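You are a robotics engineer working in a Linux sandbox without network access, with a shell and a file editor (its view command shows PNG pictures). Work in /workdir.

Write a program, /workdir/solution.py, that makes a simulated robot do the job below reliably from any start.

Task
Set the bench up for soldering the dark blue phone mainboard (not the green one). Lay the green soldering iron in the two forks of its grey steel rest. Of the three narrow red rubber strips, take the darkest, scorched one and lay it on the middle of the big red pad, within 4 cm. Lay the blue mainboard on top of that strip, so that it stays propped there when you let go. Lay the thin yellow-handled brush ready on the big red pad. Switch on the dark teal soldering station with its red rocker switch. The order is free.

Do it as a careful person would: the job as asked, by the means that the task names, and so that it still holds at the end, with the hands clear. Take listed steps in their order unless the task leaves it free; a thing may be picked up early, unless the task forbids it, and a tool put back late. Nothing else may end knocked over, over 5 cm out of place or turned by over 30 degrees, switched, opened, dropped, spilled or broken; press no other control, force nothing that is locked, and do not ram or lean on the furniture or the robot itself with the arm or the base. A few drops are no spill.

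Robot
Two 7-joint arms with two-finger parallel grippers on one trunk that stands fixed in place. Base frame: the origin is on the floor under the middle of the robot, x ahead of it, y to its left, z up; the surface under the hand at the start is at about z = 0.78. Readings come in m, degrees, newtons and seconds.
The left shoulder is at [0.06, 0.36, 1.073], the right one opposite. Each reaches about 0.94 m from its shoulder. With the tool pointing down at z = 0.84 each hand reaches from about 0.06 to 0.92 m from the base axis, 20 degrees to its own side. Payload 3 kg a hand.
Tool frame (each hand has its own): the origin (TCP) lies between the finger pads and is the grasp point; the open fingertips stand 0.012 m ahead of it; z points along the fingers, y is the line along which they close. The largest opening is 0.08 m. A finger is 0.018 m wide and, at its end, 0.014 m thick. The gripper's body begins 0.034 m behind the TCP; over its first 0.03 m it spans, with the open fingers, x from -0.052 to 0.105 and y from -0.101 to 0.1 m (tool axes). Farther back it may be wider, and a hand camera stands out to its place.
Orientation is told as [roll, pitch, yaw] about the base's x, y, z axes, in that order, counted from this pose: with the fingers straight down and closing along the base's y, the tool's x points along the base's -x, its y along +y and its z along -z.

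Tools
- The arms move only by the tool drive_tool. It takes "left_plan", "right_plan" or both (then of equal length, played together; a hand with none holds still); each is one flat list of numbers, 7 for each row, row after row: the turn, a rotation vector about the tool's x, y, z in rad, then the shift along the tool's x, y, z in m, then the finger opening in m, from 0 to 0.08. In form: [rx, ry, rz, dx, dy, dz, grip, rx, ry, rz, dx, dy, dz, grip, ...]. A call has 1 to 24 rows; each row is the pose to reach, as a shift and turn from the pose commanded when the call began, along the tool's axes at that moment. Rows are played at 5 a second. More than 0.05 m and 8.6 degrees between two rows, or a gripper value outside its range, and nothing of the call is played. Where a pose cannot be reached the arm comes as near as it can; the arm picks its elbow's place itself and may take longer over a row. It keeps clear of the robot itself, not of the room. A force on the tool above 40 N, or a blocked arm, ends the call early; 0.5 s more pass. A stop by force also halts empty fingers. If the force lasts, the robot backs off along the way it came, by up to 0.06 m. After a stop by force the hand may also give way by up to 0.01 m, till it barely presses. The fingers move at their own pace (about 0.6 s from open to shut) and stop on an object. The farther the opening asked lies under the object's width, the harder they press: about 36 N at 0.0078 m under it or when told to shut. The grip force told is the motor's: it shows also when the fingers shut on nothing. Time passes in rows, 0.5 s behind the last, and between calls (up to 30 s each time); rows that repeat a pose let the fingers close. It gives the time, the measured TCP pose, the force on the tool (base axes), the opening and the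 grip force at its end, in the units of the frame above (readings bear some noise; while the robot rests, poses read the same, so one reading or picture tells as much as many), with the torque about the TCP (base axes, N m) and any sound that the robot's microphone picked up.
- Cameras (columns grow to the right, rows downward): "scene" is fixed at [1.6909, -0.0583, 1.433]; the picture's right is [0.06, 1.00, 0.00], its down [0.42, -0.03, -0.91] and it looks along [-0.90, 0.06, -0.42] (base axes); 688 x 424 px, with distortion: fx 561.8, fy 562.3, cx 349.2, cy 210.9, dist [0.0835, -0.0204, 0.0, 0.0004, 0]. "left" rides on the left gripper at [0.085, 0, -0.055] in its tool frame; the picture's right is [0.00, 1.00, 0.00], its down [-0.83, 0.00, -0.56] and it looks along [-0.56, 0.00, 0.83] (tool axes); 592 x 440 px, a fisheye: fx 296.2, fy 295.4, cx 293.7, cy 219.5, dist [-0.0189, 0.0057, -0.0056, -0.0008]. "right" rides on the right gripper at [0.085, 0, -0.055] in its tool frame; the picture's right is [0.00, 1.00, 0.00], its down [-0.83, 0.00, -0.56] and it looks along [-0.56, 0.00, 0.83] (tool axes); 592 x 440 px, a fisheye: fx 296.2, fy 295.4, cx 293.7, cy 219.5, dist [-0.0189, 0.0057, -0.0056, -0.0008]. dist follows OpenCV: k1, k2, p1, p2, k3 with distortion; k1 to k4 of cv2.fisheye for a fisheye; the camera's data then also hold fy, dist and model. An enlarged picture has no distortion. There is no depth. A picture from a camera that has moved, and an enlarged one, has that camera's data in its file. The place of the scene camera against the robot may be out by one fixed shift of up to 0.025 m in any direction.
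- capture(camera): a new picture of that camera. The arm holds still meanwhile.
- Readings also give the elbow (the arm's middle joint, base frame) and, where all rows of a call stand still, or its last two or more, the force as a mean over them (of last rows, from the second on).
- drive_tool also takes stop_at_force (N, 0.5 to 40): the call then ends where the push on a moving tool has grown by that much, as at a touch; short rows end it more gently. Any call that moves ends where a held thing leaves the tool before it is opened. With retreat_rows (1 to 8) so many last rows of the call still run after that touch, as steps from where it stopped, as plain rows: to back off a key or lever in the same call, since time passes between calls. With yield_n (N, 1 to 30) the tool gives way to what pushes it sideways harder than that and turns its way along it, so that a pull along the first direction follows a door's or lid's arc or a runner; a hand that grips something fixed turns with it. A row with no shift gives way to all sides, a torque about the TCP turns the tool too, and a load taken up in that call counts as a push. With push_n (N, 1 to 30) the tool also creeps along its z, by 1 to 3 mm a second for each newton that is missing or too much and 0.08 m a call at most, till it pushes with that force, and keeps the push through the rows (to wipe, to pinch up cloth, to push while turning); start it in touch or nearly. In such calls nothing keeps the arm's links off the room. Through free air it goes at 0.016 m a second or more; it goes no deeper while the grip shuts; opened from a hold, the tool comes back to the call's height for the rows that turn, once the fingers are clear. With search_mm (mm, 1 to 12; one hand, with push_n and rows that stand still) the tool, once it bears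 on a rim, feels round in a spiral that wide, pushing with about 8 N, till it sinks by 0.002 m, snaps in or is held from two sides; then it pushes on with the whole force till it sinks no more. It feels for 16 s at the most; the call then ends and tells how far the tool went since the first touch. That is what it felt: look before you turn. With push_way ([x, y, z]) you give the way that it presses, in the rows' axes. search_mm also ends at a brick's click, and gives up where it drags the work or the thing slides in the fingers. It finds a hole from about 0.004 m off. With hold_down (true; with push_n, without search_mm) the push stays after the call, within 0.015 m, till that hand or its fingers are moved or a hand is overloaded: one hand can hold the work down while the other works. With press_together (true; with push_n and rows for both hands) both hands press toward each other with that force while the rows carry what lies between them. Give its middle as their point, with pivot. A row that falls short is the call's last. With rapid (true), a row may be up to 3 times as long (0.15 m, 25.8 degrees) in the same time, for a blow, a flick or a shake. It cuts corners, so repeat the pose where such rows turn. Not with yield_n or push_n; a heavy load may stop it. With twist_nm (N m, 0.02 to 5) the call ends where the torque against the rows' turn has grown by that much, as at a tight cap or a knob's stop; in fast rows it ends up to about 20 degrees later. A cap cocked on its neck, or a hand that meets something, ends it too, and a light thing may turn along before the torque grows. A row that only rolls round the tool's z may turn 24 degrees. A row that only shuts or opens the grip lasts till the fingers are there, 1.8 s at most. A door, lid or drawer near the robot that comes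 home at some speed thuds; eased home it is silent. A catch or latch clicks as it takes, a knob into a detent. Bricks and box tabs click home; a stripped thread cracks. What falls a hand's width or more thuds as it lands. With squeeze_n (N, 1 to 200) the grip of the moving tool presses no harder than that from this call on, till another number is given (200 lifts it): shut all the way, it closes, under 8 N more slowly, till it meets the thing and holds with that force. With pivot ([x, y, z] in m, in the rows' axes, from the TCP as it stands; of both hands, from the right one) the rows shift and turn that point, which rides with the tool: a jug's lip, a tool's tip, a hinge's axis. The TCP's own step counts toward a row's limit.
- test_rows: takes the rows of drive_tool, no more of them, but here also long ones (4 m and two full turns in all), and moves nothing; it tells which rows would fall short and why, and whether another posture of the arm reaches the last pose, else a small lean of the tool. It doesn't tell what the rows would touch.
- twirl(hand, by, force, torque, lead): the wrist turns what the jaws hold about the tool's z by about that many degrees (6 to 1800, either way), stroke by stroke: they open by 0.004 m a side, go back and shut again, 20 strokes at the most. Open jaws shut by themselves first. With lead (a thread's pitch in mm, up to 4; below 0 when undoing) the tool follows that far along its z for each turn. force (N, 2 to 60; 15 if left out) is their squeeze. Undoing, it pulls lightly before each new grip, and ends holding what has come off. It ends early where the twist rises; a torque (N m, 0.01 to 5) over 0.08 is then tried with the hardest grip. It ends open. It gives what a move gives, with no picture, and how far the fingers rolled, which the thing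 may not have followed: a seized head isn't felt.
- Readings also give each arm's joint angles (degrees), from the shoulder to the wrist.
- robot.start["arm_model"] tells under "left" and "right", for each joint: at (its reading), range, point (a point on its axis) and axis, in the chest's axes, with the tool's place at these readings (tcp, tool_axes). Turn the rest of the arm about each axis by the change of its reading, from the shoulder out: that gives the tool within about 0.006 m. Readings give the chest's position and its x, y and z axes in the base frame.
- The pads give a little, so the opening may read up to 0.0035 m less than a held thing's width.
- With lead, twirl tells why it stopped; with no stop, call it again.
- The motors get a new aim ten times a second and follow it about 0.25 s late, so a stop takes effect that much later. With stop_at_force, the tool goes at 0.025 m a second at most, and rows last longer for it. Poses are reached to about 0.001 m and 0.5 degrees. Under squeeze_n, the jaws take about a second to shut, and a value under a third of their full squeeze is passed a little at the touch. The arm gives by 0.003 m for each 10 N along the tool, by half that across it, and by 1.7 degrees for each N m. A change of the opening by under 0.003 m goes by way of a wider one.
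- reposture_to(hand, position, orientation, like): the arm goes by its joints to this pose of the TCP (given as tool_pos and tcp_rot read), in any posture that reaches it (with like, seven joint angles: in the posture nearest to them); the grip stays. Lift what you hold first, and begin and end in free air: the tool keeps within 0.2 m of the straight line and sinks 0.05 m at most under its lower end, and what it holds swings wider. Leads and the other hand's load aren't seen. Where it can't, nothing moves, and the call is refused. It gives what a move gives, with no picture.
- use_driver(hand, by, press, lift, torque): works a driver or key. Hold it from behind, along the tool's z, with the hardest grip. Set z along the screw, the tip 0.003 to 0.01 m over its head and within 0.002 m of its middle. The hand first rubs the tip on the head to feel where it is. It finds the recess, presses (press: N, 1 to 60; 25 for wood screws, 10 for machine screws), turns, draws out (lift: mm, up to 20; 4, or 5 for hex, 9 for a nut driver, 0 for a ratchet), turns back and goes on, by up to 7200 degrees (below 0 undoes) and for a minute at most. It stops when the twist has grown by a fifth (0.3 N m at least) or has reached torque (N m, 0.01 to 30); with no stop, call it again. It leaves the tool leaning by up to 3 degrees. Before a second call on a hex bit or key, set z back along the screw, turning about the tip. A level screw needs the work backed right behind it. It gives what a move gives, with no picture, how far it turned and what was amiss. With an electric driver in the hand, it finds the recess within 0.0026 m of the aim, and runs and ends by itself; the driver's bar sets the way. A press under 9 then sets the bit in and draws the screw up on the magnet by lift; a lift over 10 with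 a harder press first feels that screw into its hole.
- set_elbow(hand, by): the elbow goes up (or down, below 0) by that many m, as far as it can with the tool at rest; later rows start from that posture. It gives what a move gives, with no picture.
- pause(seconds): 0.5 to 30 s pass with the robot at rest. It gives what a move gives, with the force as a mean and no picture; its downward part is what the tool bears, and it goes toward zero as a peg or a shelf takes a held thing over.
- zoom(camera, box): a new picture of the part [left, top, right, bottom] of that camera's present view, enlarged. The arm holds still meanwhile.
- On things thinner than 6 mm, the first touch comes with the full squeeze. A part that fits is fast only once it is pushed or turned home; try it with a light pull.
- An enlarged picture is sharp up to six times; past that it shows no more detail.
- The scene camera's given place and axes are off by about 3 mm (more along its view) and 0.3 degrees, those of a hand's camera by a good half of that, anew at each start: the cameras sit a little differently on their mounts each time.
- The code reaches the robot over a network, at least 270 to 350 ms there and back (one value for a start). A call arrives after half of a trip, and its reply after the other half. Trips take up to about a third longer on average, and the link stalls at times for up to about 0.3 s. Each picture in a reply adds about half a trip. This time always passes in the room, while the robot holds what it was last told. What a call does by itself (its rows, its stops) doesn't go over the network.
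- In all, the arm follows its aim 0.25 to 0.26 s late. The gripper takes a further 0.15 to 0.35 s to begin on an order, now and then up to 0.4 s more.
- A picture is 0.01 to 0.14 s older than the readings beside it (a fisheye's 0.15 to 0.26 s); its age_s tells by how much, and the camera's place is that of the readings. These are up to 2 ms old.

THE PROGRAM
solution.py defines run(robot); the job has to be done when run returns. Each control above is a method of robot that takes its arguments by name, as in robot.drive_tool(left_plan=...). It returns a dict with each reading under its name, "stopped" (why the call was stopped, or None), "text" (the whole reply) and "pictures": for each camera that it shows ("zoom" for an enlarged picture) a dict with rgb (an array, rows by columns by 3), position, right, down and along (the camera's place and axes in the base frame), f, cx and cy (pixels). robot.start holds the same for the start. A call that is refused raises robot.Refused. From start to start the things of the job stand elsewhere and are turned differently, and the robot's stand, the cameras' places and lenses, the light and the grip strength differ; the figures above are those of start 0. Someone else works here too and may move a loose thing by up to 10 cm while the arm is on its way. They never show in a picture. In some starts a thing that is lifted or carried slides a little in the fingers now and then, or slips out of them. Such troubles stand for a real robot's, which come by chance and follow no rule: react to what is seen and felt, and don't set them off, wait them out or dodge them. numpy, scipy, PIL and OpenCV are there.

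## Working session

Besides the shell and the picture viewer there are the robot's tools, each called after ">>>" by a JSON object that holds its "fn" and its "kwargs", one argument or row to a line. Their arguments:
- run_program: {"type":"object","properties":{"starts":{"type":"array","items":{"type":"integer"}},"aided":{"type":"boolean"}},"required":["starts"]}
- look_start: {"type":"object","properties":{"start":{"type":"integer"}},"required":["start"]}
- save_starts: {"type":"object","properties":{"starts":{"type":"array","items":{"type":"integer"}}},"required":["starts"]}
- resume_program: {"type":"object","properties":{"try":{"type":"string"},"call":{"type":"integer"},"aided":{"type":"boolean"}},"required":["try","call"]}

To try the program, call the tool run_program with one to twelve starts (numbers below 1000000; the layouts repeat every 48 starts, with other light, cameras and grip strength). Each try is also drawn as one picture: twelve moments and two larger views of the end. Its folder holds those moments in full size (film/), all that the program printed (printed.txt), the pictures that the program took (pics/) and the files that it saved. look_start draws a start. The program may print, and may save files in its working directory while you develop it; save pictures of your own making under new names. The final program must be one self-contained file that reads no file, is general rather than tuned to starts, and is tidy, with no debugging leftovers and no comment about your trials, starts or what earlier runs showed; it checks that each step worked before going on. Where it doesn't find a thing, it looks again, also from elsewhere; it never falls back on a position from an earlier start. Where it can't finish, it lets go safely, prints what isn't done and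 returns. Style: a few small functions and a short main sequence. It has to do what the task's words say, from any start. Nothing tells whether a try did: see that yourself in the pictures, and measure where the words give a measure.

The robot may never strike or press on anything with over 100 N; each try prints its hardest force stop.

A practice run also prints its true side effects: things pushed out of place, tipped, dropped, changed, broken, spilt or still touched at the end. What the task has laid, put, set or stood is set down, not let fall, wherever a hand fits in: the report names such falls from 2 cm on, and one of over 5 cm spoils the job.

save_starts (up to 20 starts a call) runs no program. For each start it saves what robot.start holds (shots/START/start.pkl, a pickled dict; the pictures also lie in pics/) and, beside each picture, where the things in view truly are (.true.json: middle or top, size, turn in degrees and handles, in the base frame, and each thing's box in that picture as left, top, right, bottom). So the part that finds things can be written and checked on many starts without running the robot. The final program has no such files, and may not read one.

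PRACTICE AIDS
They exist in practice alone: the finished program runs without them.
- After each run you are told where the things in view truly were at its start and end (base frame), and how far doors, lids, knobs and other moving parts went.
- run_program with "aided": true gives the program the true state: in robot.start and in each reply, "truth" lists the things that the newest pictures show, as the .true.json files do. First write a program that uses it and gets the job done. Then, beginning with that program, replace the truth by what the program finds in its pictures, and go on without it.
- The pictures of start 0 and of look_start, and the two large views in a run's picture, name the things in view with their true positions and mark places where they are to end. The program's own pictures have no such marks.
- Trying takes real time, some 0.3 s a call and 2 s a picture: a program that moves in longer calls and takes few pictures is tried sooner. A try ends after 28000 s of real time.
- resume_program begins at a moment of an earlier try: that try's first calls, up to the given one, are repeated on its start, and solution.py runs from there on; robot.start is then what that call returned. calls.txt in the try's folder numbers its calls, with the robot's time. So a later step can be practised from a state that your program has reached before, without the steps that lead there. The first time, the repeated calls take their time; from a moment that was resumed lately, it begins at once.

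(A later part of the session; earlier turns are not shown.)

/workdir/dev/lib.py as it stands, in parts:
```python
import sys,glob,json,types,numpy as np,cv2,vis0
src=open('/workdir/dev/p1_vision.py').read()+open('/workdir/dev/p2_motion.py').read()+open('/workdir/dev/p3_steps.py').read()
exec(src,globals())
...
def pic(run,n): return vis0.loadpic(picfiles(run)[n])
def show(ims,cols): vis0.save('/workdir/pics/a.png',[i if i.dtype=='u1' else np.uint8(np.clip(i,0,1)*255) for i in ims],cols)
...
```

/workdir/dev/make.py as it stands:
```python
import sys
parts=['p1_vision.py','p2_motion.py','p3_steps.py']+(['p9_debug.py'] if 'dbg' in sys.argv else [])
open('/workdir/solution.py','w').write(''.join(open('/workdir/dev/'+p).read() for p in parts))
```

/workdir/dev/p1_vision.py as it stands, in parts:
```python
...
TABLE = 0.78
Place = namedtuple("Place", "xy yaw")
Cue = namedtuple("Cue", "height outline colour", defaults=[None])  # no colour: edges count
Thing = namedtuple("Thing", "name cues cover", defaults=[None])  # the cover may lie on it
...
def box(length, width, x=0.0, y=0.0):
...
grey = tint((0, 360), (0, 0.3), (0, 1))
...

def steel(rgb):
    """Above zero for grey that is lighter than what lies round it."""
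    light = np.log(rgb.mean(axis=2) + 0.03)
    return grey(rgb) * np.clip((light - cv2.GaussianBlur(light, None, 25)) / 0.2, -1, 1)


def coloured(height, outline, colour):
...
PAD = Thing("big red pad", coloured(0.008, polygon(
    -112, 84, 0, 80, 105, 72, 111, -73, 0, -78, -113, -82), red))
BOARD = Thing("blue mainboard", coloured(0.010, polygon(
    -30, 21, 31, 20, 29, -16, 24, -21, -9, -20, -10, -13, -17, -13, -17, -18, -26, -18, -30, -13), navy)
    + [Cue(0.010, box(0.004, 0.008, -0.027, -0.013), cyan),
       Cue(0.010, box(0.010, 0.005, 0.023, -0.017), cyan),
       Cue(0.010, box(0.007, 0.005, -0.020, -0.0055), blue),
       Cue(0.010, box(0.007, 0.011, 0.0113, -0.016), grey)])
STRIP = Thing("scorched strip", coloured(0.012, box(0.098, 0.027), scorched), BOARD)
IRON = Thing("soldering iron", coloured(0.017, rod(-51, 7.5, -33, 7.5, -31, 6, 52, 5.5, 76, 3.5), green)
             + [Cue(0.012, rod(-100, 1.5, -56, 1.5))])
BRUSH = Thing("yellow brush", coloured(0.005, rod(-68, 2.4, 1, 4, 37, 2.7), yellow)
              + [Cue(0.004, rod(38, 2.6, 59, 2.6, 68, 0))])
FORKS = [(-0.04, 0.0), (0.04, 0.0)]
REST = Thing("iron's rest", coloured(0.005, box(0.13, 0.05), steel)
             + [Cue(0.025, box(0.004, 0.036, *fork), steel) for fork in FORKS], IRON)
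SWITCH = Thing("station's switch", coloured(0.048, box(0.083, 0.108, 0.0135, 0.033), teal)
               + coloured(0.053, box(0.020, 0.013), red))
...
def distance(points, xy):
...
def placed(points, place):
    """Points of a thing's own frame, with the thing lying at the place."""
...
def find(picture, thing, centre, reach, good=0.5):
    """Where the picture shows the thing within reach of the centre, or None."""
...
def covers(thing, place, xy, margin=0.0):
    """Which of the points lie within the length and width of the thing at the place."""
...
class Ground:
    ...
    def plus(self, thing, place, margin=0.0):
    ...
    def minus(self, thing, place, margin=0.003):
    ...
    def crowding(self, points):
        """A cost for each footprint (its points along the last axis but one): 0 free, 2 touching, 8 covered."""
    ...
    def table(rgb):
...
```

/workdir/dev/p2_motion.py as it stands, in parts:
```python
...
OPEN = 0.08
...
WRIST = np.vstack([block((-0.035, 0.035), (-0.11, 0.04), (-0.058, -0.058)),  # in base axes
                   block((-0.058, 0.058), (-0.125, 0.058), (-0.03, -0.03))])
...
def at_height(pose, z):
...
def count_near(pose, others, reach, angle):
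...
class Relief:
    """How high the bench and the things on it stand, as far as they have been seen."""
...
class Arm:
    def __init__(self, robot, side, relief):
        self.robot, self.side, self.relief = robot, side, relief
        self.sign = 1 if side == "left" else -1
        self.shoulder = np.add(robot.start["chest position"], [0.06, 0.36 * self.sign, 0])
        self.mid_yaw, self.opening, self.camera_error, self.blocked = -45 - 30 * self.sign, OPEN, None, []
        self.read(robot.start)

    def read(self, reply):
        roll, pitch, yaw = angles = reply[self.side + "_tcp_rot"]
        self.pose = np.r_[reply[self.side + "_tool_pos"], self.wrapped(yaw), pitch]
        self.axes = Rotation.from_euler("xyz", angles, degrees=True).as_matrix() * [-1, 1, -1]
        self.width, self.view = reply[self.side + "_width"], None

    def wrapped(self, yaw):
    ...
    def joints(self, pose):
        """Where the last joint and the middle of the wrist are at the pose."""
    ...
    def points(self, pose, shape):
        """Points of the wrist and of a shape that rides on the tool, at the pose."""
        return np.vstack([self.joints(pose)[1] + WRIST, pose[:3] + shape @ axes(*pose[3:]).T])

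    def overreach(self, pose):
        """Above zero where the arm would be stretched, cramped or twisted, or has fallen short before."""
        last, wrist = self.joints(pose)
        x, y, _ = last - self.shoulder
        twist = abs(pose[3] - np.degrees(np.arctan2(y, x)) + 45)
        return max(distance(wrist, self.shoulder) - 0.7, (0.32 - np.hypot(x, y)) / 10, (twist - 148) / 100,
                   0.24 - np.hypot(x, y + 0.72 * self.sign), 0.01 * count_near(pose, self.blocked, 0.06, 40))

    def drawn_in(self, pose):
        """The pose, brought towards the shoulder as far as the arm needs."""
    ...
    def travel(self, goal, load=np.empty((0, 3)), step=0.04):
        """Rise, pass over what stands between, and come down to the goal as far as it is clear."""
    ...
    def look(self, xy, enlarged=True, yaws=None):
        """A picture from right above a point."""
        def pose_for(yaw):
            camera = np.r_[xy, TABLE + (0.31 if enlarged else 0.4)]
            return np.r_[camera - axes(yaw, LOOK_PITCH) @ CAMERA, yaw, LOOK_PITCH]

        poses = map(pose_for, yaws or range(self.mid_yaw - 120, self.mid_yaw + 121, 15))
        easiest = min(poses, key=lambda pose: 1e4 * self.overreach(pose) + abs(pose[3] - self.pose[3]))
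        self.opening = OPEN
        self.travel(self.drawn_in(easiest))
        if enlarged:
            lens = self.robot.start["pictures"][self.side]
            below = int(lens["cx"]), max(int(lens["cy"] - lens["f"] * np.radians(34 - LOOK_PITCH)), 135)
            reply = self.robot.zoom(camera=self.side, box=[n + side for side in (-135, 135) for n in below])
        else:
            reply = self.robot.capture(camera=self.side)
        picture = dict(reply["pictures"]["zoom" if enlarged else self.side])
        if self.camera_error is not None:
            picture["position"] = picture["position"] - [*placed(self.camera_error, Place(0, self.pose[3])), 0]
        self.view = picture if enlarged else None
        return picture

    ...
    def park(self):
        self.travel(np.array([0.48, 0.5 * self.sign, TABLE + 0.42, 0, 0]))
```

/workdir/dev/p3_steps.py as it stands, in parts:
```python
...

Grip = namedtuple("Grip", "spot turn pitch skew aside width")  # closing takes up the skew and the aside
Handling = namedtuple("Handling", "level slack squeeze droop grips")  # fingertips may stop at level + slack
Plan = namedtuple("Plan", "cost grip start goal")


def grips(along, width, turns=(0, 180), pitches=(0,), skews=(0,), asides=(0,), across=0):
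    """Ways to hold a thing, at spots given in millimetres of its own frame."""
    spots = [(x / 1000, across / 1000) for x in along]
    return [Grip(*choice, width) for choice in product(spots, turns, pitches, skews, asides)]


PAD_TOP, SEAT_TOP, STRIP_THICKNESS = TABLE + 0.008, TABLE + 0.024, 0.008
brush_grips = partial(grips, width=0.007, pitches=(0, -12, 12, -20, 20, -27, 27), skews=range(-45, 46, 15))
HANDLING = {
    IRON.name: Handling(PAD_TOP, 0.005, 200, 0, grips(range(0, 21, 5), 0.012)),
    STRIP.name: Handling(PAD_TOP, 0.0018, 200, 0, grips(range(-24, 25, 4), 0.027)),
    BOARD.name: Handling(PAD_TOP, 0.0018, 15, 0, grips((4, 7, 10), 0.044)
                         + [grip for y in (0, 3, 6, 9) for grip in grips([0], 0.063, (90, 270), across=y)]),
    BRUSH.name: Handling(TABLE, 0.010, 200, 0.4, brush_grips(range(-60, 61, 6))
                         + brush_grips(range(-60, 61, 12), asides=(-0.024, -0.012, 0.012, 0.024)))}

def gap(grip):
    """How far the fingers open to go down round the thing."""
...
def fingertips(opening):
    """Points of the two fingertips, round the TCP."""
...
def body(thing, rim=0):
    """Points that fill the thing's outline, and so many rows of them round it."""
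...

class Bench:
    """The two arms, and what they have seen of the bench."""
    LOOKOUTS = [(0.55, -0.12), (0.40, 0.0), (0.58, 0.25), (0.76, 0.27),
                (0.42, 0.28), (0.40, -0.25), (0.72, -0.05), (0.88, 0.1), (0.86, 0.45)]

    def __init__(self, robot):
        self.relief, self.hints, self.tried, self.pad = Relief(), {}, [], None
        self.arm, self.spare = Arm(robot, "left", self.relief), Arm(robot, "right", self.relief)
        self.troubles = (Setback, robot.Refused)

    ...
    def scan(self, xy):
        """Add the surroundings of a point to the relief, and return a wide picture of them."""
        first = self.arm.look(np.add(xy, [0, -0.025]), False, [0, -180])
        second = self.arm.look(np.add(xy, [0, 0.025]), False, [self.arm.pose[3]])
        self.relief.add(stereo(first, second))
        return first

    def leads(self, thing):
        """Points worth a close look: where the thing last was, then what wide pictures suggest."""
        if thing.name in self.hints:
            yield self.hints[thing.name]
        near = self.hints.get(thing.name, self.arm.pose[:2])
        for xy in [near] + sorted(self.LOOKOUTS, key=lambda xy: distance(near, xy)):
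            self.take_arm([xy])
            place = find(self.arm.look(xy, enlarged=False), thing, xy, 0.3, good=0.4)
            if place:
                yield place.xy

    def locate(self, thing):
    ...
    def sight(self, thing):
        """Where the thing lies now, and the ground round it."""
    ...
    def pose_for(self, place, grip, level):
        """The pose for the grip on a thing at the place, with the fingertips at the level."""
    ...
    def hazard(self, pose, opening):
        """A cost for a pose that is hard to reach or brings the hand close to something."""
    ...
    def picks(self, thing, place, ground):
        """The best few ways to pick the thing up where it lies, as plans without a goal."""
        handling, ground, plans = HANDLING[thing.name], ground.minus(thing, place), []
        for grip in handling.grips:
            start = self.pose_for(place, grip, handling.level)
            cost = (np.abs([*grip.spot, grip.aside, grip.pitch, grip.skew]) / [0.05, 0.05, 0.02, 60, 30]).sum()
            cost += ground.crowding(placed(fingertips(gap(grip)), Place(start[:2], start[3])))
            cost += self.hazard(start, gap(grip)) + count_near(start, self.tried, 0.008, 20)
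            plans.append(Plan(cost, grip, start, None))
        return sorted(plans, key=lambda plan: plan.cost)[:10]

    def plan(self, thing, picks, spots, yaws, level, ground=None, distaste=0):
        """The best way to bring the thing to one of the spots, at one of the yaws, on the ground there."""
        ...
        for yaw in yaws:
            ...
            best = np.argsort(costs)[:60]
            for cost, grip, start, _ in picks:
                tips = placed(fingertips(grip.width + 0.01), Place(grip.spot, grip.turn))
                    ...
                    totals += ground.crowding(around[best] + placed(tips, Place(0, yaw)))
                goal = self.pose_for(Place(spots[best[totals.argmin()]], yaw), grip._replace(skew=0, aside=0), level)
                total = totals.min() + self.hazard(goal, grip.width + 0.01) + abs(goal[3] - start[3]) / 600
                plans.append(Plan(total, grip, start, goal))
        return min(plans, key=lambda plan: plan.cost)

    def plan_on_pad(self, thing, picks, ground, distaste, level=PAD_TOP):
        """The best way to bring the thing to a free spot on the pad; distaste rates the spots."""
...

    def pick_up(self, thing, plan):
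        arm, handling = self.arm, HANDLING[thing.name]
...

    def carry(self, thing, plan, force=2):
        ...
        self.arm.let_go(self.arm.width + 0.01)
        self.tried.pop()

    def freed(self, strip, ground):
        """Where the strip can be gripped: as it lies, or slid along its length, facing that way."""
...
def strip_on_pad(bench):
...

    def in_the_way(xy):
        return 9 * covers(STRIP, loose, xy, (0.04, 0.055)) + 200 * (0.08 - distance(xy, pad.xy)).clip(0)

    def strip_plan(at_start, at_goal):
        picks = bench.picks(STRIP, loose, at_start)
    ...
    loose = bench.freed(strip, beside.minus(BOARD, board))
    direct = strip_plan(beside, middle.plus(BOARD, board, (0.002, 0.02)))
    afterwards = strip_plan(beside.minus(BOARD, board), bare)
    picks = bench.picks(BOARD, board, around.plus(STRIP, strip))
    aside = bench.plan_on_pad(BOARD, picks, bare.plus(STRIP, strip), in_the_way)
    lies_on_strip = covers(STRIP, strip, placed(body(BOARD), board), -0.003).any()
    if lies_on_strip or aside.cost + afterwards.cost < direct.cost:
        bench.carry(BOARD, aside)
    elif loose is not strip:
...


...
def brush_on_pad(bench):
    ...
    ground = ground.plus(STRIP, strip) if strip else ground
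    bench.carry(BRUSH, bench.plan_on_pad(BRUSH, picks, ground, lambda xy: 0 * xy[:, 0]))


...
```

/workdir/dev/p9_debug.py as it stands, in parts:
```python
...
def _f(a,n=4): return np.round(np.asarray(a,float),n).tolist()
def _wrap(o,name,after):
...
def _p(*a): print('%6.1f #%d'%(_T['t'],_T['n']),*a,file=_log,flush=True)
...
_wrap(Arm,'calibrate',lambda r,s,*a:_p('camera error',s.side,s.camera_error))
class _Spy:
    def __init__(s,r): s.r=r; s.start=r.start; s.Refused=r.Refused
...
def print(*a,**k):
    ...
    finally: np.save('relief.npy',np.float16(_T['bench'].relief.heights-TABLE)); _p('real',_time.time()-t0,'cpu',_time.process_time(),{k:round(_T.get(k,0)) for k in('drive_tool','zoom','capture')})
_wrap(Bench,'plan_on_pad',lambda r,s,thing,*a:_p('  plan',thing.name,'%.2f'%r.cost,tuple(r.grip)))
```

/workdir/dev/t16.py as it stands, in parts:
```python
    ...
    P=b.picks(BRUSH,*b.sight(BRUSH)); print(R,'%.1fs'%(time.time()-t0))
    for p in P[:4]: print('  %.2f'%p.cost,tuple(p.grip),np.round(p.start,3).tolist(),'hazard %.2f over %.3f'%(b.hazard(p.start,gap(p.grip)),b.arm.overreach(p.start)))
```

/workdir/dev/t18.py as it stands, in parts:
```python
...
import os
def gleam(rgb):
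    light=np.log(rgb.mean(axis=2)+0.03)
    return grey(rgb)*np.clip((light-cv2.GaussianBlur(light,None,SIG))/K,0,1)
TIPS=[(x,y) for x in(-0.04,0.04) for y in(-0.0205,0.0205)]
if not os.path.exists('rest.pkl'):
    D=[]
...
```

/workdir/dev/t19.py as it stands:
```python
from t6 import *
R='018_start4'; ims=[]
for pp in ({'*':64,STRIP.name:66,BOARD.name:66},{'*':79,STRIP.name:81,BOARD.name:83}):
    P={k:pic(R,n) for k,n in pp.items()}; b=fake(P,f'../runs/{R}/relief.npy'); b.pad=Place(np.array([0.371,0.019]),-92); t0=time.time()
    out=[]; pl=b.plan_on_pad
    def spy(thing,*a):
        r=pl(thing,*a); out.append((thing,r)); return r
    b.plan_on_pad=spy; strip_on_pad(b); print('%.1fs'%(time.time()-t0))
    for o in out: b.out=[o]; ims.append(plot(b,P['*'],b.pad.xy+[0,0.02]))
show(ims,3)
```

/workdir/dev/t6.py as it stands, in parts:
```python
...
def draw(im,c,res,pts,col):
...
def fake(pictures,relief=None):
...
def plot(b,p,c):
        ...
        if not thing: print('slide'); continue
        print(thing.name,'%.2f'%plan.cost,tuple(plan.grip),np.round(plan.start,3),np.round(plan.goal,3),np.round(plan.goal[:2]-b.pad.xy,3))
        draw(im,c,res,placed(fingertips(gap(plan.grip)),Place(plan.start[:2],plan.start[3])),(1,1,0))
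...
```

View /workdir/pics/a.png

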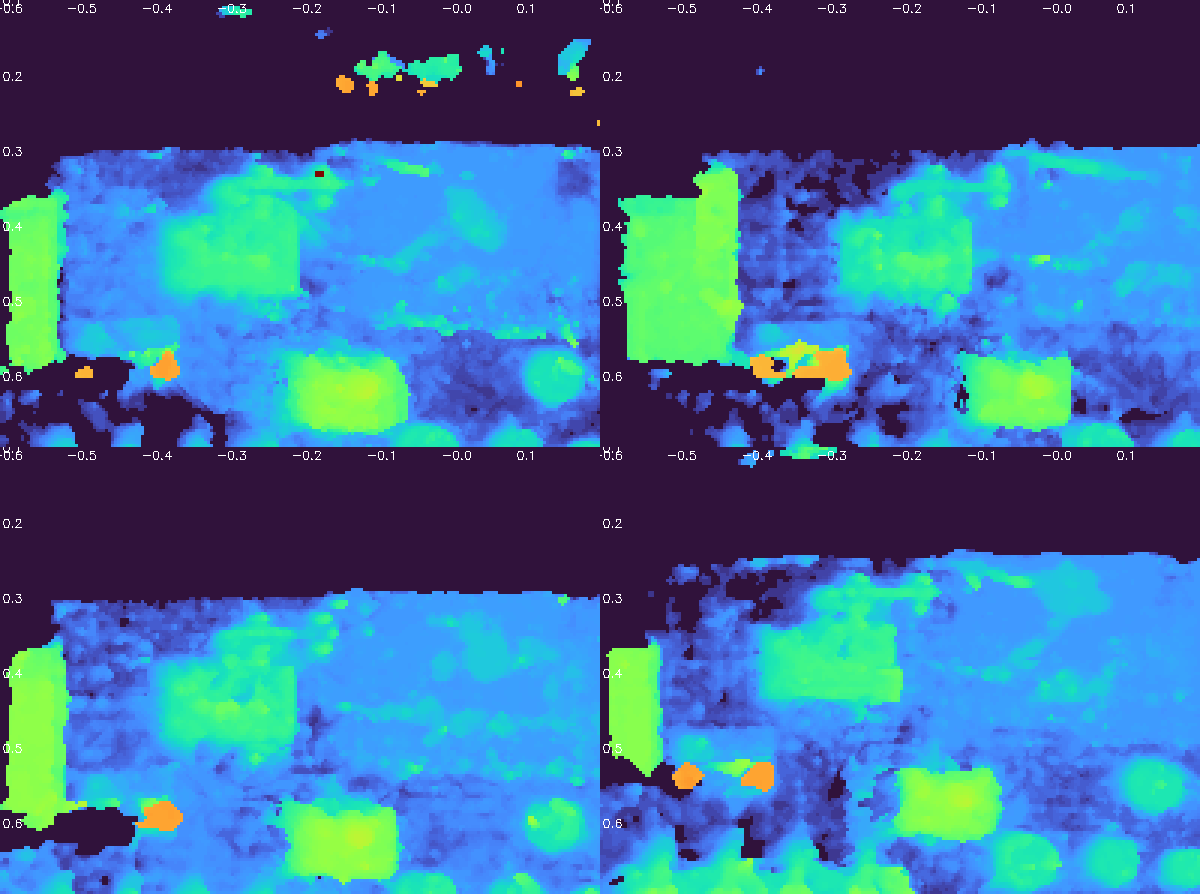

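```bash
cd /workdir/dev && mkdir -p old && cp p1_vision.py p2_motion.py p3_steps.py p9_debug.py old/ && python - <<'E'
import re
def sub(f,a,b):
    s=open(f).read(); assert s.count(a)==1,(f,a,s.count(a)); open(f,'w').write(s.replace(a,b))
f='p1_vision.py'
sub(f,'''def steel(rgb):
    """Above zero for grey that is lighter than what lies round it."""
    light = np.log(rgb.mean(axis=2) + 0.03)
    return grey(rgb) * np.clip((light - cv2.GaussianBlur(light, None, 25)) / 0.2, -1, 1)
''','''def gleam(rgb):
    """Above zero for grey spots that are lighter than what lies round them."""
    light = np.log(rgb.mean(axis=2) + 0.03)
    return grey(rgb) * np.clip((light - cv2.GaussianBlur(light, None, 10)) / 0.6, 0, 1)
''')
sub(f,'''REST = Thing("iron's rest", coloured(0.005, box(0.13, 0.05), steel)
             + [Cue(0.025, box(0.004, 0.036, *fork), steel) for fork in FORKS], IRON)
''','''REST = Thing("iron's rest", 2 * [Cue(0.005, box(0.13, 0.05))]
             + [Cue(0.034, box(0.004, 0.004, x, prong), gleam) for x, _ in FORKS for prong in (-0.0205, 0.0205)])
''')
f='p2_motion.py'
sub(f,'''        self.mid_yaw, self.opening, self.camera_error, self.blocked = -45 - 30 * self.sign, OPEN, None, []
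        self.read(robot.start)
''','''        self.mid_yaw, self.opening, self.camera_error, self.blocked = -75 * self.sign, OPEN, None, []
        self.read(robot.start)
        self.first_posture = self.posture
''')
sub(f,'''        self.width, self.view = reply[self.side + "_width"], None
''','''        self.width, self.posture = reply[self.side + "_width"], reply[self.side + "_joint angles"]
        self.view = None
''')
sub(f,'''self.joints(pose)[1] + WRIST, pose''','''self.joints(pose)[1] + WRIST * [1, self.sign, 1], pose''')
sub(f,'''np.degrees(np.arctan2(y, x)) + 45)''','''np.degrees(np.arctan2(y, x)) + 45 * self.sign)''')
sub(f,'''        poses = map(pose_for, yaws''','''        if abs(self.posture[2]) > 60:  # the upper arm is winding up, or the elbow has swung out
            self.park()
        poses = map(pose_for, yaws''')
sub(f,'''        self.travel(np.array([0.48, 0.5 * self.sign, TABLE + 0.42, 0, 0]))
''','''        """Go high to the side, and take up the posture that the arm began in."""
        aside = [0.48, 0.5 * self.sign, TABLE + 0.42]
        self.travel(self.drawn_in(at_height(self.pose, aside[2])))
        self.read(self.robot.reposture_to(hand=self.side, position=aside, orientation=[0, 0, 0],
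                                          like=list(self.first_posture)))
''')
f='p3_steps.py'
sub(f,'''Grip = namedtuple("Grip", "spot turn pitch skew aside width")''','''Grip = namedtuple("Grip", "cost spot turn pitch skew aside width")''')
sub(f,'''Plan = namedtuple("Plan", "cost grip start goal")''','''Plan = namedtuple("Plan", "cost grip start goal place", defaults=[None, None])''')
sub(f,'''def grips(along, width, turns=(0, 180), pitches=(0,), skews=(0,), asides=(0,), across=0):
    """Ways to hold a thing, at spots given in millimetres of its own frame."""
    spots = [(x / 1000, across / 1000) for x in along]
    return [Grip(*choice, width) for choice in product(spots, turns, pitches, skews, asides)]
''','''def grips(along, width, turns=(0, 180), pitches=(0,), skews=(0,), asides=(0,), across=(0,), cost=0):
    """Ways to hold a thing, at spots given in millimetres of its own frame; plain ones cost least."""
    return [Grip(cost + np.abs([x / 50, y / 50, aside / 20, pitch / 60, skew / 30]).sum(),
                 (x / 1000, y / 1000), turn, pitch, skew, aside / 1000, width)
            for x, y, turn, pitch, skew, aside in product(along, across, turns, pitches, skews, asides)]
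''')
sub(f,'''+ [grip for y in (0, 3, 6, 9) for grip in grips([0], 0.063, (90, 270), across=y)]),''','''+ grips([0], 0.063, (90, 270), across=(0, 3, 6, 9), cost=1)),''')
sub(f,'''asides=(-0.024, -0.012, 0.012, 0.024)''','''asides=(-24, -12, 12, 24)''')
sub(f,'''class Bench:
''','''def sweep(points, place, grip, hand):
    """What the fingers and a thing's points pass over, as shutting brings the thing in line with the hand."""
    spot, passed = placed(grip.spot, place), []
    for share in (0.25, 0.5, 0.75, 1):
        passed += [placed(points - grip.spot, Place(spot + share * (hand.xy - spot), place.yaw + share * grip.skew)),
                   placed(fingertips((1 - share) * gap(grip)), hand)]
    return np.vstack(passed)


class Bench:
''')
sub(f,'''        self.relief, self.hints, self.tried, self.pad = Relief(), {}, [], None
''','''        self.relief, self.hints, self.tried, self.carried, self.pad = Relief(), {}, [], [], None
''')
sub(f,'''False, [0, -180])''','''False, [0, -180 * self.arm.sign])''')
sub(f,'''            if place:
                yield place.xy
''','''            if place and place.xy[0] > 0.2:  # nearer than that is the robot itself
                yield place.xy
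''')
sub(f,'''        handling, ground, plans = HANDLING[thing.name], ground.minus(thing, place), []
        for grip in handling.grips:
            start = self.pose_for(place, grip, handling.level)
            cost = (np.abs([*grip.spot, grip.aside, grip.pitch, grip.skew]) / [0.05, 0.05, 0.02, 60, 30]).sum()
            cost += ground.crowding(placed(fingertips(gap(grip)), Place(start[:2], start[3])))
            cost += self.hazard(start, gap(grip)) + count_near(start, self.tried, 0.008, 20)
            plans.append(Plan(cost, grip, start, None))
        return sorted(plans, key=lambda plan: plan.cost)[:10]
''','''        handling, ground, points, plans = HANDLING[thing.name], ground.minus(thing, place), body(thing), []
        for grip in sorted(handling.grips):
            if len(plans) == 10 and grip.cost > plans[-1].cost:
                break
            start = self.pose_for(place, grip, handling.level)
            hand = Place(start[:2], start[3])
            cost = grip.cost + self.hazard(start, gap(grip)) + count_near(start, self.tried, 0.008, 20)
            cost += ground.crowding(placed(fingertips(gap(grip)), hand))
            if grip.skew or grip.aside:
                cost += 3 * ground.crowding(sweep(points, place, grip, hand))
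            plans = sorted(plans + [Plan(cost, grip, start)])[:10]
        return plans
''')
sub(f,'''            for cost, grip, start, _ in picks:''','''            for cost, grip, start, *_ in picks:''')
sub(f,'''                goal = self.pose_for(Place(spots[best[totals.argmin()]], yaw), grip._replace(skew=0, aside=0), level)
''','''                place = Place(spots[best[totals.argmin()]], yaw)
                goal = self.pose_for(place, grip._replace(skew=0, aside=0), level)
''')
sub(f,'''Plan(total, grip, start, goal))''','''Plan(total, grip, start, goal, place))''')
sub(f,'''        self.tried.pop()
''','''        self.tried.pop()
        self.carried.append(thing.name)
''')
sub(f,'''    def in_the_way(xy):
        return 9 * covers(STRIP, loose, xy, (0.04, 0.055)) + 200 * (0.08 - distance(xy, pad.xy)).clip(0)

''','')
sub(f,'''    picks = bench.picks(BOARD, board, around.plus(STRIP, strip))
    aside = bench.plan_on_pad(BOARD, picks, bare.plus(STRIP, strip), in_the_way)
    lies_on_strip = covers(STRIP, strip, placed(body(BOARD), board), -0.003).any()
    if lies_on_strip or aside.cost + afterwards.cost < direct.cost:
''','''    for place in (strip, loose, afterwards.place):
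        bare = bare.plus(STRIP, place, (0.006, 0.02))
    picks = bench.picks(BOARD, board, around.plus(STRIP, strip))
    aside = bench.plan_on_pad(BOARD, picks, bare, bench.near_middle)
    detour = aside.cost - picks[0].cost + 3 * bench.carried.count(BOARD.name)
    lies_on_strip = covers(STRIP, strip, placed(body(BOARD), board), -0.003).any()
    if lies_on_strip or detour + afterwards.cost < direct.cost:
''')
sub(f,'''ground, lambda xy: 0 * xy[:, 0]))''','''ground, bench.near_middle))''')
sub(f,'''    def pick_up(self, thing, plan):''','''    def near_middle(self, spots):
        return 10 * (0.08 - distance(spots, self.pad.xy)).clip(0)

    def pick_up(self, thing, plan):''')
f='p9_debug.py'
sub(f,'''class _Spy:''','''_wrap(Arm,'travel',lambda r,s,*a,**k:_p('  at',s.side,_f(s.pose,2),_f(s.posture,0)))
_wrap(Arm,'park',lambda r,s:_p('PARKED',s.side,_f(s.pose,2),_f(s.posture,0)))
class _Spy:''')
s=open(f).read().replace("tuple(plan.grip)","tuple(plan.grip)[1:]").replace("tuple(r.grip)","tuple(r.grip)[1:]"); open(f,'w').write(s)
E
sed -i 's/tuple(plan.grip)/tuple(plan.grip)[1:]/' t6.py; sed -i 's/tuple(p.grip)/tuple(p.grip)[1:]/' t16.py
sed -i 's/plans = sorted(plans + \[Plan(cost, grip, start)\])\[:10\]/plans = sorted(plans + [Plan(cost, grip, start)], key=lambda plan: plan.cost)[:10]/' p3_steps.py
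python t19.py
```

```text
5.2s
scorched strip 5.56 ((0.02, 0.0), 0, 0, 0, 0.0, 0.027) [ 3.39e-01  1.47e-01  8.00e-01 -1.82e+02  0.00e+00] [ 3.25e-01  2.40e-02  8.04e-01 -1.82e+02  0.00e+00] [-0.044  0.005]
scorched strip 1.39 ((0.016, 0.0), 0, 0, 0, 0.0, 0.027) [ 3.43e-01  1.47e-01  8.00e-01 -1.82e+02  0.00e+00] [ 3.36e-01  1.50e-02  8.04e-01 -1.12e+02  0.00e+00] [-0.034 -0.003]
blue mainboard 4.32 ((0.01, 0.0), 180, 0, 0, 0.0, 0.044) [ 3.85e-01  8.20e-02  8.00e-01 -1.84e+02  0.00e+00] [ 4.2e-01  8.0e-02  8.0e-01 -9.2e+01  0.0e+00] [0.051 0.061]
5.3s
scorched strip 4.19 ((0.016, 0.0), 0, 0, 0, 0.0, 0.027) [ 3.43e-01  1.44e-01  8.00e-01 -1.82e+02  0.00e+00] [ 0.401  0.043  0.804 38.     0.   ] [0.031 0.027]
scorched strip 1.40 ((0.02, 0.0), 0, 0, 0, 0.0, 0.027) [ 3.39e-01  1.44e-01  8.00e-01 -1.82e+02  0.00e+00] [ 3.35e-01  9.00e-03  8.04e-01 -1.12e+02  0.00e+00] [-0.035 -0.007]
blue mainboard 4.02 ((0.0, 0.0), 90, 0, 0, 0.0, 0.063) [ 3.22e-01  7.40e-02  8.00e-01 -1.82e+02  0.00e+00] [ 4.20e-01  5.30e-02  8.00e-01 -1.92e+02  0.00e+00] [0.05  0.037]
```

View /workdir/pics/a.png

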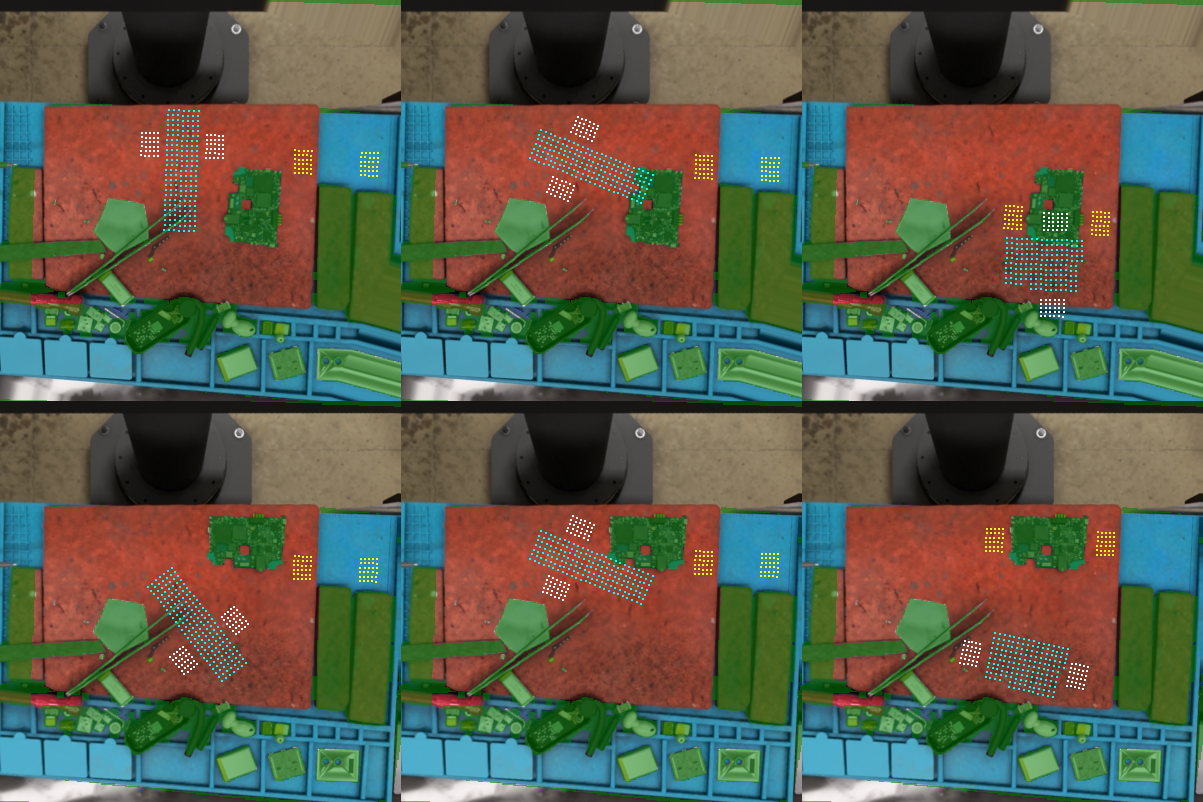

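```bash
cd /workdir/dev && python - <<'E'
def sub(f,a,b):
    s=open(f).read(); assert s.count(a)==1,(f,a,s.count(a)); open(f,'w').write(s.replace(a,b))
sub('p3_steps.py','''    for place in (strip, loose, afterwards.place):
        bare = bare.plus(STRIP, place, (0.006, 0.02))
    picks = bench.picks(BOARD, board, around.plus(STRIP, strip))
    aside = bench.plan_on_pad(BOARD, picks, bare, bench.near_middle)
''','''    left_over = bare.plus(STRIP, strip).plus(STRIP, loose, FINGER_ROOM).plus(STRIP, afterwards.place, FINGER_ROOM)
    picks = bench.picks(BOARD, board, around.plus(STRIP, strip))
    aside = bench.plan_on_pad(BOARD, picks, left_over, bench.near_middle)
''')
sub('p3_steps.py','middle.plus(BOARD, board, (0.002, 0.02))','middle.plus(BOARD, board, FINGER_ROOM)')
sub('p3_steps.py','''brush_grips = partial''','''FINGER_ROOM = (0.004, 0.02)  # kept free at the ends and sides of a thing that is still to be gripped
brush_grips = partial''')
E
cat > t21.py <<'E'
from t6 import *
import re
ims=[]
for R in [f'018_start{s}' for s in(2,3,4,6,9,10,11,15)]+[f'016_start{s}' for s in(0,1,5,13)]:
    L=open(f'../runs/{R}/log.txt').read().split('\n'); i=[i for i,l in enumerate(L) if 'plan scorched' in l or 'SLID' in l or ('CARRY' in l and 'iron' not in l)][0]
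    last=lambda name:[l for l in L[:i] if 'fit '+name in l and 'zoom' in l][-1]
    P={k:pic(R,int(last(n).split()[1][1:])) for k,n in(('*','big red pad'),(STRIP.name,'scorched'),(BOARD.name,'blue'))}
    b=fake(P,f'../runs/{R}/relief.npy'); b.pad=find(P['*'],PAD,P['*']['position'][:2],0.1)
    if R.endswith('start3'): b.arm=b.spare
    out=[]; pl=b.plan_on_pad
    def spy(thing,*a):
        r=pl(thing,*a); out.append((thing,r)); return r
    b.plan_on_pad=spy; strip_on_pad(b); th=b.out[0][0]
    print(R,['%.2f'%o[1].cost for o in out],'->',th.name if th else 'slide')
    b.out=out[1:] if th is BOARD else out[:1]; ims.append(plot(b,P['*'],b.pad.xy+[0,0.02])[70:330,20:400])
show(ims,3)
E
python t21.py | grep -- '->'
```

```text
018_start2 ['1.61', '1.44', '3.94'] -> slide
018_start3 ['1.94', '1.39', '2.39'] -> slide
018_start4 ['5.67', '1.39', '3.04'] -> blue mainboard
018_start6 ['4.81', '1.41', '4.47'] -> blue mainboard
018_start9 ['1.82', '1.44', '3.15'] -> slide
018_start10 ['3.19', '1.43', '2.15'] -> slide
018_start11 ['1.55', '1.52', '6.28'] -> slide
018_start15 ['1.58', '1.41', '7.84'] -> slide
016_start0 ['5.40', '1.40', '1.65'] -> blue mainboard
016_start1 ['6.97', '1.41', '2.53'] -> blue mainboard
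016_start5 ['7.05', '1.38', '2.56'] -> blue mainboard
016_start13 ['1.69', '1.35', '2.06'] -> blue mainboard
```

View /workdir/pics/a.png

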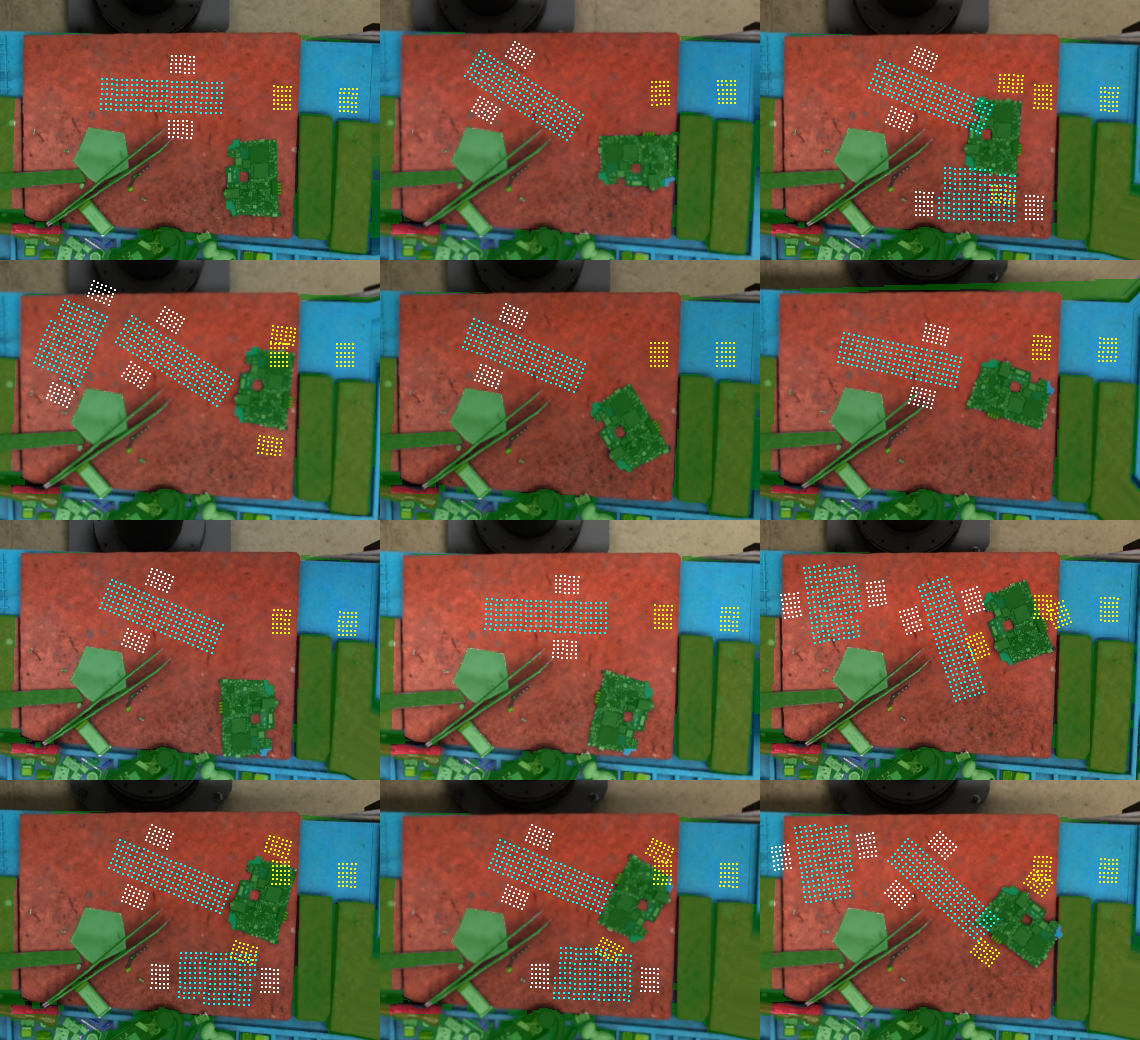

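```bash
cd /workdir/dev && python - <<'E'
def sub(f,a,b,n=1):
    s=open(f).read(); assert s.count(a)==n,(f,a,s.count(a)); open(f,'w').write(s.replace(a,b))
f='p3_steps.py'
sub(f,'''    def near_middle(self, spots):
        return 10 * (0.08 - distance(spots, self.pad.xy)).clip(0)
''','''    def exposure(self, spots):
        """A cost for spots in the middle of the pad or towards the edge of the table."""
        return 10 * ((0.08 - distance(spots, self.pad.xy)).clip(0) + (self.pad.xy[0] - spots[:, 0]).clip(0))
''')
sub(f,'bench.near_middle','bench.exposure',2)
sub(f,'detour = aside.cost - picks[0].cost + 3 *','detour = 0.5 + aside.cost - picks[0].cost + 3 *')
E
cat > t16.py <<'E'
from t6 import *
import sys
ims=[]
for R in [f'018_start{s}' for s in(2,3,4,6,9,10,11,15)]+[f'016_start{s}' for s in(0,1,5,13)]:
    ls=[l for l in open(f'../runs/{R}/log.txt') if 'CARRY' in l and 'brush' in l]
    if not ls: continue
    k=int(ls[0].split()[1][1:]); p=pic(R,k)
    b=fake({'*':p},f'../runs/{R}/relief.npy'); b.pad=Place(np.array([0.322,0.02]),-92); t0=time.time()
    place,g=b.sight(BRUSH); P=b.picks(BRUSH,place,g); print(R,'%.1fs'%(time.time()-t0),'was',ls[0].split('brush')[1].split('[')[0])
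    for q in P[:3]: print('  %.2f'%q.cost,tuple(q.grip)[1:],np.round(q.start,3).tolist(),'hazard %.2f over %.3f'%(b.hazard(q.start,gap(q.grip)),b.arm.overreach(q.start)))
    q=P[0]; c=place.xy; res=0.0008; im=plot(b,p,c); hand=Place(q.start[:2],q.start[3])
    if q.grip.skew or q.grip.aside: draw(im,c,res,sweep(body(BRUSH),place,q.grip,hand)[::3],(0,1,1))
    draw(im,c,res,placed(fingertips(gap(q.grip)),hand),(1,1,0)); ims.append(im[50:350,50:350])
show(ims,4)
E
python t16.py
```

```text
018_start2 8.7s was  2.16 ((-0.024, 0.0), 0, 0, -30, 0, 0.007) 
  2.59 ((0.042, 0.0), 0, 27, 0, 0.0, 0.007) [0.808, 0.297, 0.795, -119.0, 27.0] hazard 0.63 over 0.000
  3.35 ((0.042, 0.0), 0, 20, 0, 0.0, 0.007) [0.808, 0.297, 0.794, -119.0, 20.0] hazard 1.50 over 0.000
  3.60 ((0.036, 0.0), 0, 27, 0, 0.0, 0.007) [0.81, 0.303, 0.795, -119.0, 27.0] hazard 1.75 over 0.000
018_start3 6.9s was  6.54 ((0.048, 0.0), 0, -12, 30, 0, 0.007) 
  12.28 ((0.036, 0.0), 0, -12, 30, 0.0, 0.007) [0.855, 0.503, 0.794, -21.0, -12.0] hazard 3.50 over 0.000
  14.14 ((0.054, 0.0), 0, -12, 30, 0.0, 0.007) [0.867, 0.489, 0.794, -21.0, -12.0] hazard 3.50 over 0.000
  14.27 ((0.048, 0.0), 0, -12, 30, 0.012, 0.007) [0.867, 0.505, 0.794, -21.0, -12.0] hazard 4.43 over 0.003
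018_start4 7.2s was  2.81 ((0.012, 0.0), 0, 12, 0, 0.012, 0.007) 
  3.91 ((0.042, 0.0), 0, -12, 0, 0.0, 0.007) [0.644, 0.26, 0.794, -88.0, -12.0] hazard 0.07 over 0.000
  3.91 ((0.042, 0.0), 180, 12, 0, 0.0, 0.007) [0.644, 0.26, 0.794, 92.0, 12.0] hazard 0.07 over 0.000
  4.00 ((0.024, 0.0), 0, 27, 0, 0.0, 0.007) [0.644, 0.278, 0.795, -88.0, 27.0] hazard 0.47 over 0.000
018_start6 6.5s was  4.52 ((0.06, 0.0), 0, 12, 0, 0, 0.007) 
  3.23 ((0.06, 0.0), 0, 12, 0, 0.0, 0.007) [0.785, 0.178, 0.794, 78.0, 12.0] hazard 1.77 over 0.000
  3.23 ((0.06, 0.0), 180, -12, 0, 0.0, 0.007) [0.785, 0.178, 0.794, -102.0, -12.0] hazard 1.77 over 0.000
  3.61 ((0.06, 0.0), 0, 20, 0, 0.0, 0.007) [0.785, 0.178, 0.794, 78.0, 20.0] hazard 2.01 over 0.000
018_start9 6.8s was  4.75 ((0.03, 0.0), 0, 0, 45, 0, 0.007) 
  10.69 ((0.036, 0.0), 0, 0, 30, -0.024, 0.007) [0.833, 0.376, 0.792, -44.0, 0.0] hazard 0.94 over 0.000
  10.76 ((0.012, 0.0), 0, 0, 45, -0.012, 0.007) [0.837, 0.405, 0.792, -29.0, 0.0] hazard 1.50 over 0.000
  10.85 ((0.0, 0.0), 0, 0, -30, 0.0, 0.007) [0.84, 0.427, 0.792, -104.0, 0.0] hazard 3.50 over 0.000
018_start10 2.1s was  1.45 ((0.0, 0.0), 0, 0, 0, 0, 0.007) 
  1.20 ((0.0, 0.0), 0, 0, 0, 0.0, 0.007) [0.695, 0.166, 0.792, -87.0, 0.0] hazard 0.32 over 0.000
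  1.20 ((-0.006, 0.0), 0, 0, 0, 0.0, 0.007) [0.694, 0.172, 0.792, -87.0, 0.0] hazard 0.12 over 0.000
  1.23 ((-0.012, 0.0), 0, 0, 0, 0.0, 0.007) [0.694, 0.178, 0.792, -87.0, 0.0] hazard 0.12 over 0.000
018_start11 9.4s was  11.68 ((0.06, 0.0), 0, 20, 0, -0.012, 0.007) 
  21.51 ((0.06, 0.0), 0, 20, 0, -0.012, 0.007) [0.748, 0.459, 0.794, -1.0, 20.0] hazard 6.50 over 0.000
  21.51 ((0.06, 0.0), 180, -20, 0, 0.012, 0.007) [0.748, 0.459, 0.794, -181.0, -20.0] hazard 6.50 over 0.000
  24.98 ((0.06, 0.0), 0, 27, 0, -0.012, 0.007) [0.748, 0.459, 0.795, -1.0, 27.0] hazard 9.86 over 0.011
018_start15 1.7s was  1.70 ((-0.018, 0.0), 0, 0, 0, 0, 0.007) 
  1.05 ((-0.012, 0.0), 0, 0, 0, 0.0, 0.007) [0.637, 0.277, 0.792, -97.0, 0.0] hazard 0.18 over 0.000
  1.05 ((-0.012, 0.0), 180, 0, 0, 0.0, 0.007) [0.637, 0.277, 0.792, 83.0, 0.0] hazard 0.18 over 0.000
  1.07 ((-0.012, 0.0), 0, -12, 0, 0.0, 0.007) [0.637, 0.277, 0.794, -97.0, -12.0] hazard 0.00 over 0.000
016_start0 1.2s was  1.07 ((0.006, 0.0), 180, -12, 0, 0.007) 
  0.33 ((0.0, 0.0), 180, -12, 0, 0.0, 0.007) [0.855, 0.25, 0.794, -68.0, -12.0] hazard 0.04 over 0.000
  0.42 ((0.006, 0.0), 180, -12, 0, 0.0, 0.007) [0.853, 0.255, 0.794, -68.0, -12.0] hazard 0.00 over 0.000
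  0.42 ((0.0, 0.0), 180, -20, 0, 0.0, 0.007) [0.855, 0.25, 0.794, -68.0, -20.0] hazard 0.00 over 0.000
016_start1 1.8s was  1.23 ((-0.012, 0.0), 180, 24, 0, 0.007) 
  0.65 ((-0.006, 0.0), 180, 27, 0, 0.0, 0.007) [0.896, 0.187, 0.795, -175.0, 27.0] hazard 0.00 over 0.000
  0.74 ((-0.012, 0.0), 180, 27, 0, 0.0, 0.007) [0.89, 0.186, 0.795, -175.0, 27.0] hazard 0.00 over 0.000
  0.85 ((-0.018, 0.0), 180, 27, 0, 0.0, 0.007) [0.884, 0.186, 0.795, -175.0, 27.0] hazard 0.00 over 0.000
016_start5 8.2s was  2.63 ((0.0, 0.0), 0, 24, 45, 0.007) 
  6.57 ((0.006, 0.0), 180, -27, 0, 0.0, 0.007) [0.906, 0.304, 0.795, -51.0, -27.0] hazard 5.12 over 0.012
  7.37 ((0.0, 0.0), 180, -27, 0, 0.0, 0.007) [0.91, 0.299, 0.795, -51.0, -27.0] hazard 6.24 over 0.016
  7.38 ((0.012, 0.0), 180, -27, 0, 0.0, 0.007) [0.902, 0.308, 0.795, -51.0, -27.0] hazard 6.01 over 0.008
016_start13 8.9s was  3.96 ((0.0, 0.0), 0, 12, 15, 0.007) 
  5.81 ((-0.006, 0.0), 0, 0, 0, 0.0, 0.007) [0.855, 0.312, 0.792, 88.0, 0.0] hazard 3.59 over 0.012
  5.81 ((-0.006, 0.0), 180, 0, 0, 0.0, 0.007) [0.855, 0.312, 0.792, -92.0, 0.0] hazard 3.59 over 0.012
  5.95 ((0.0, 0.0), 0, 0, 0, 0.0, 0.007) [0.855, 0.318, 0.792, 88.0, 0.0] hazard 3.75 over 0.012
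```

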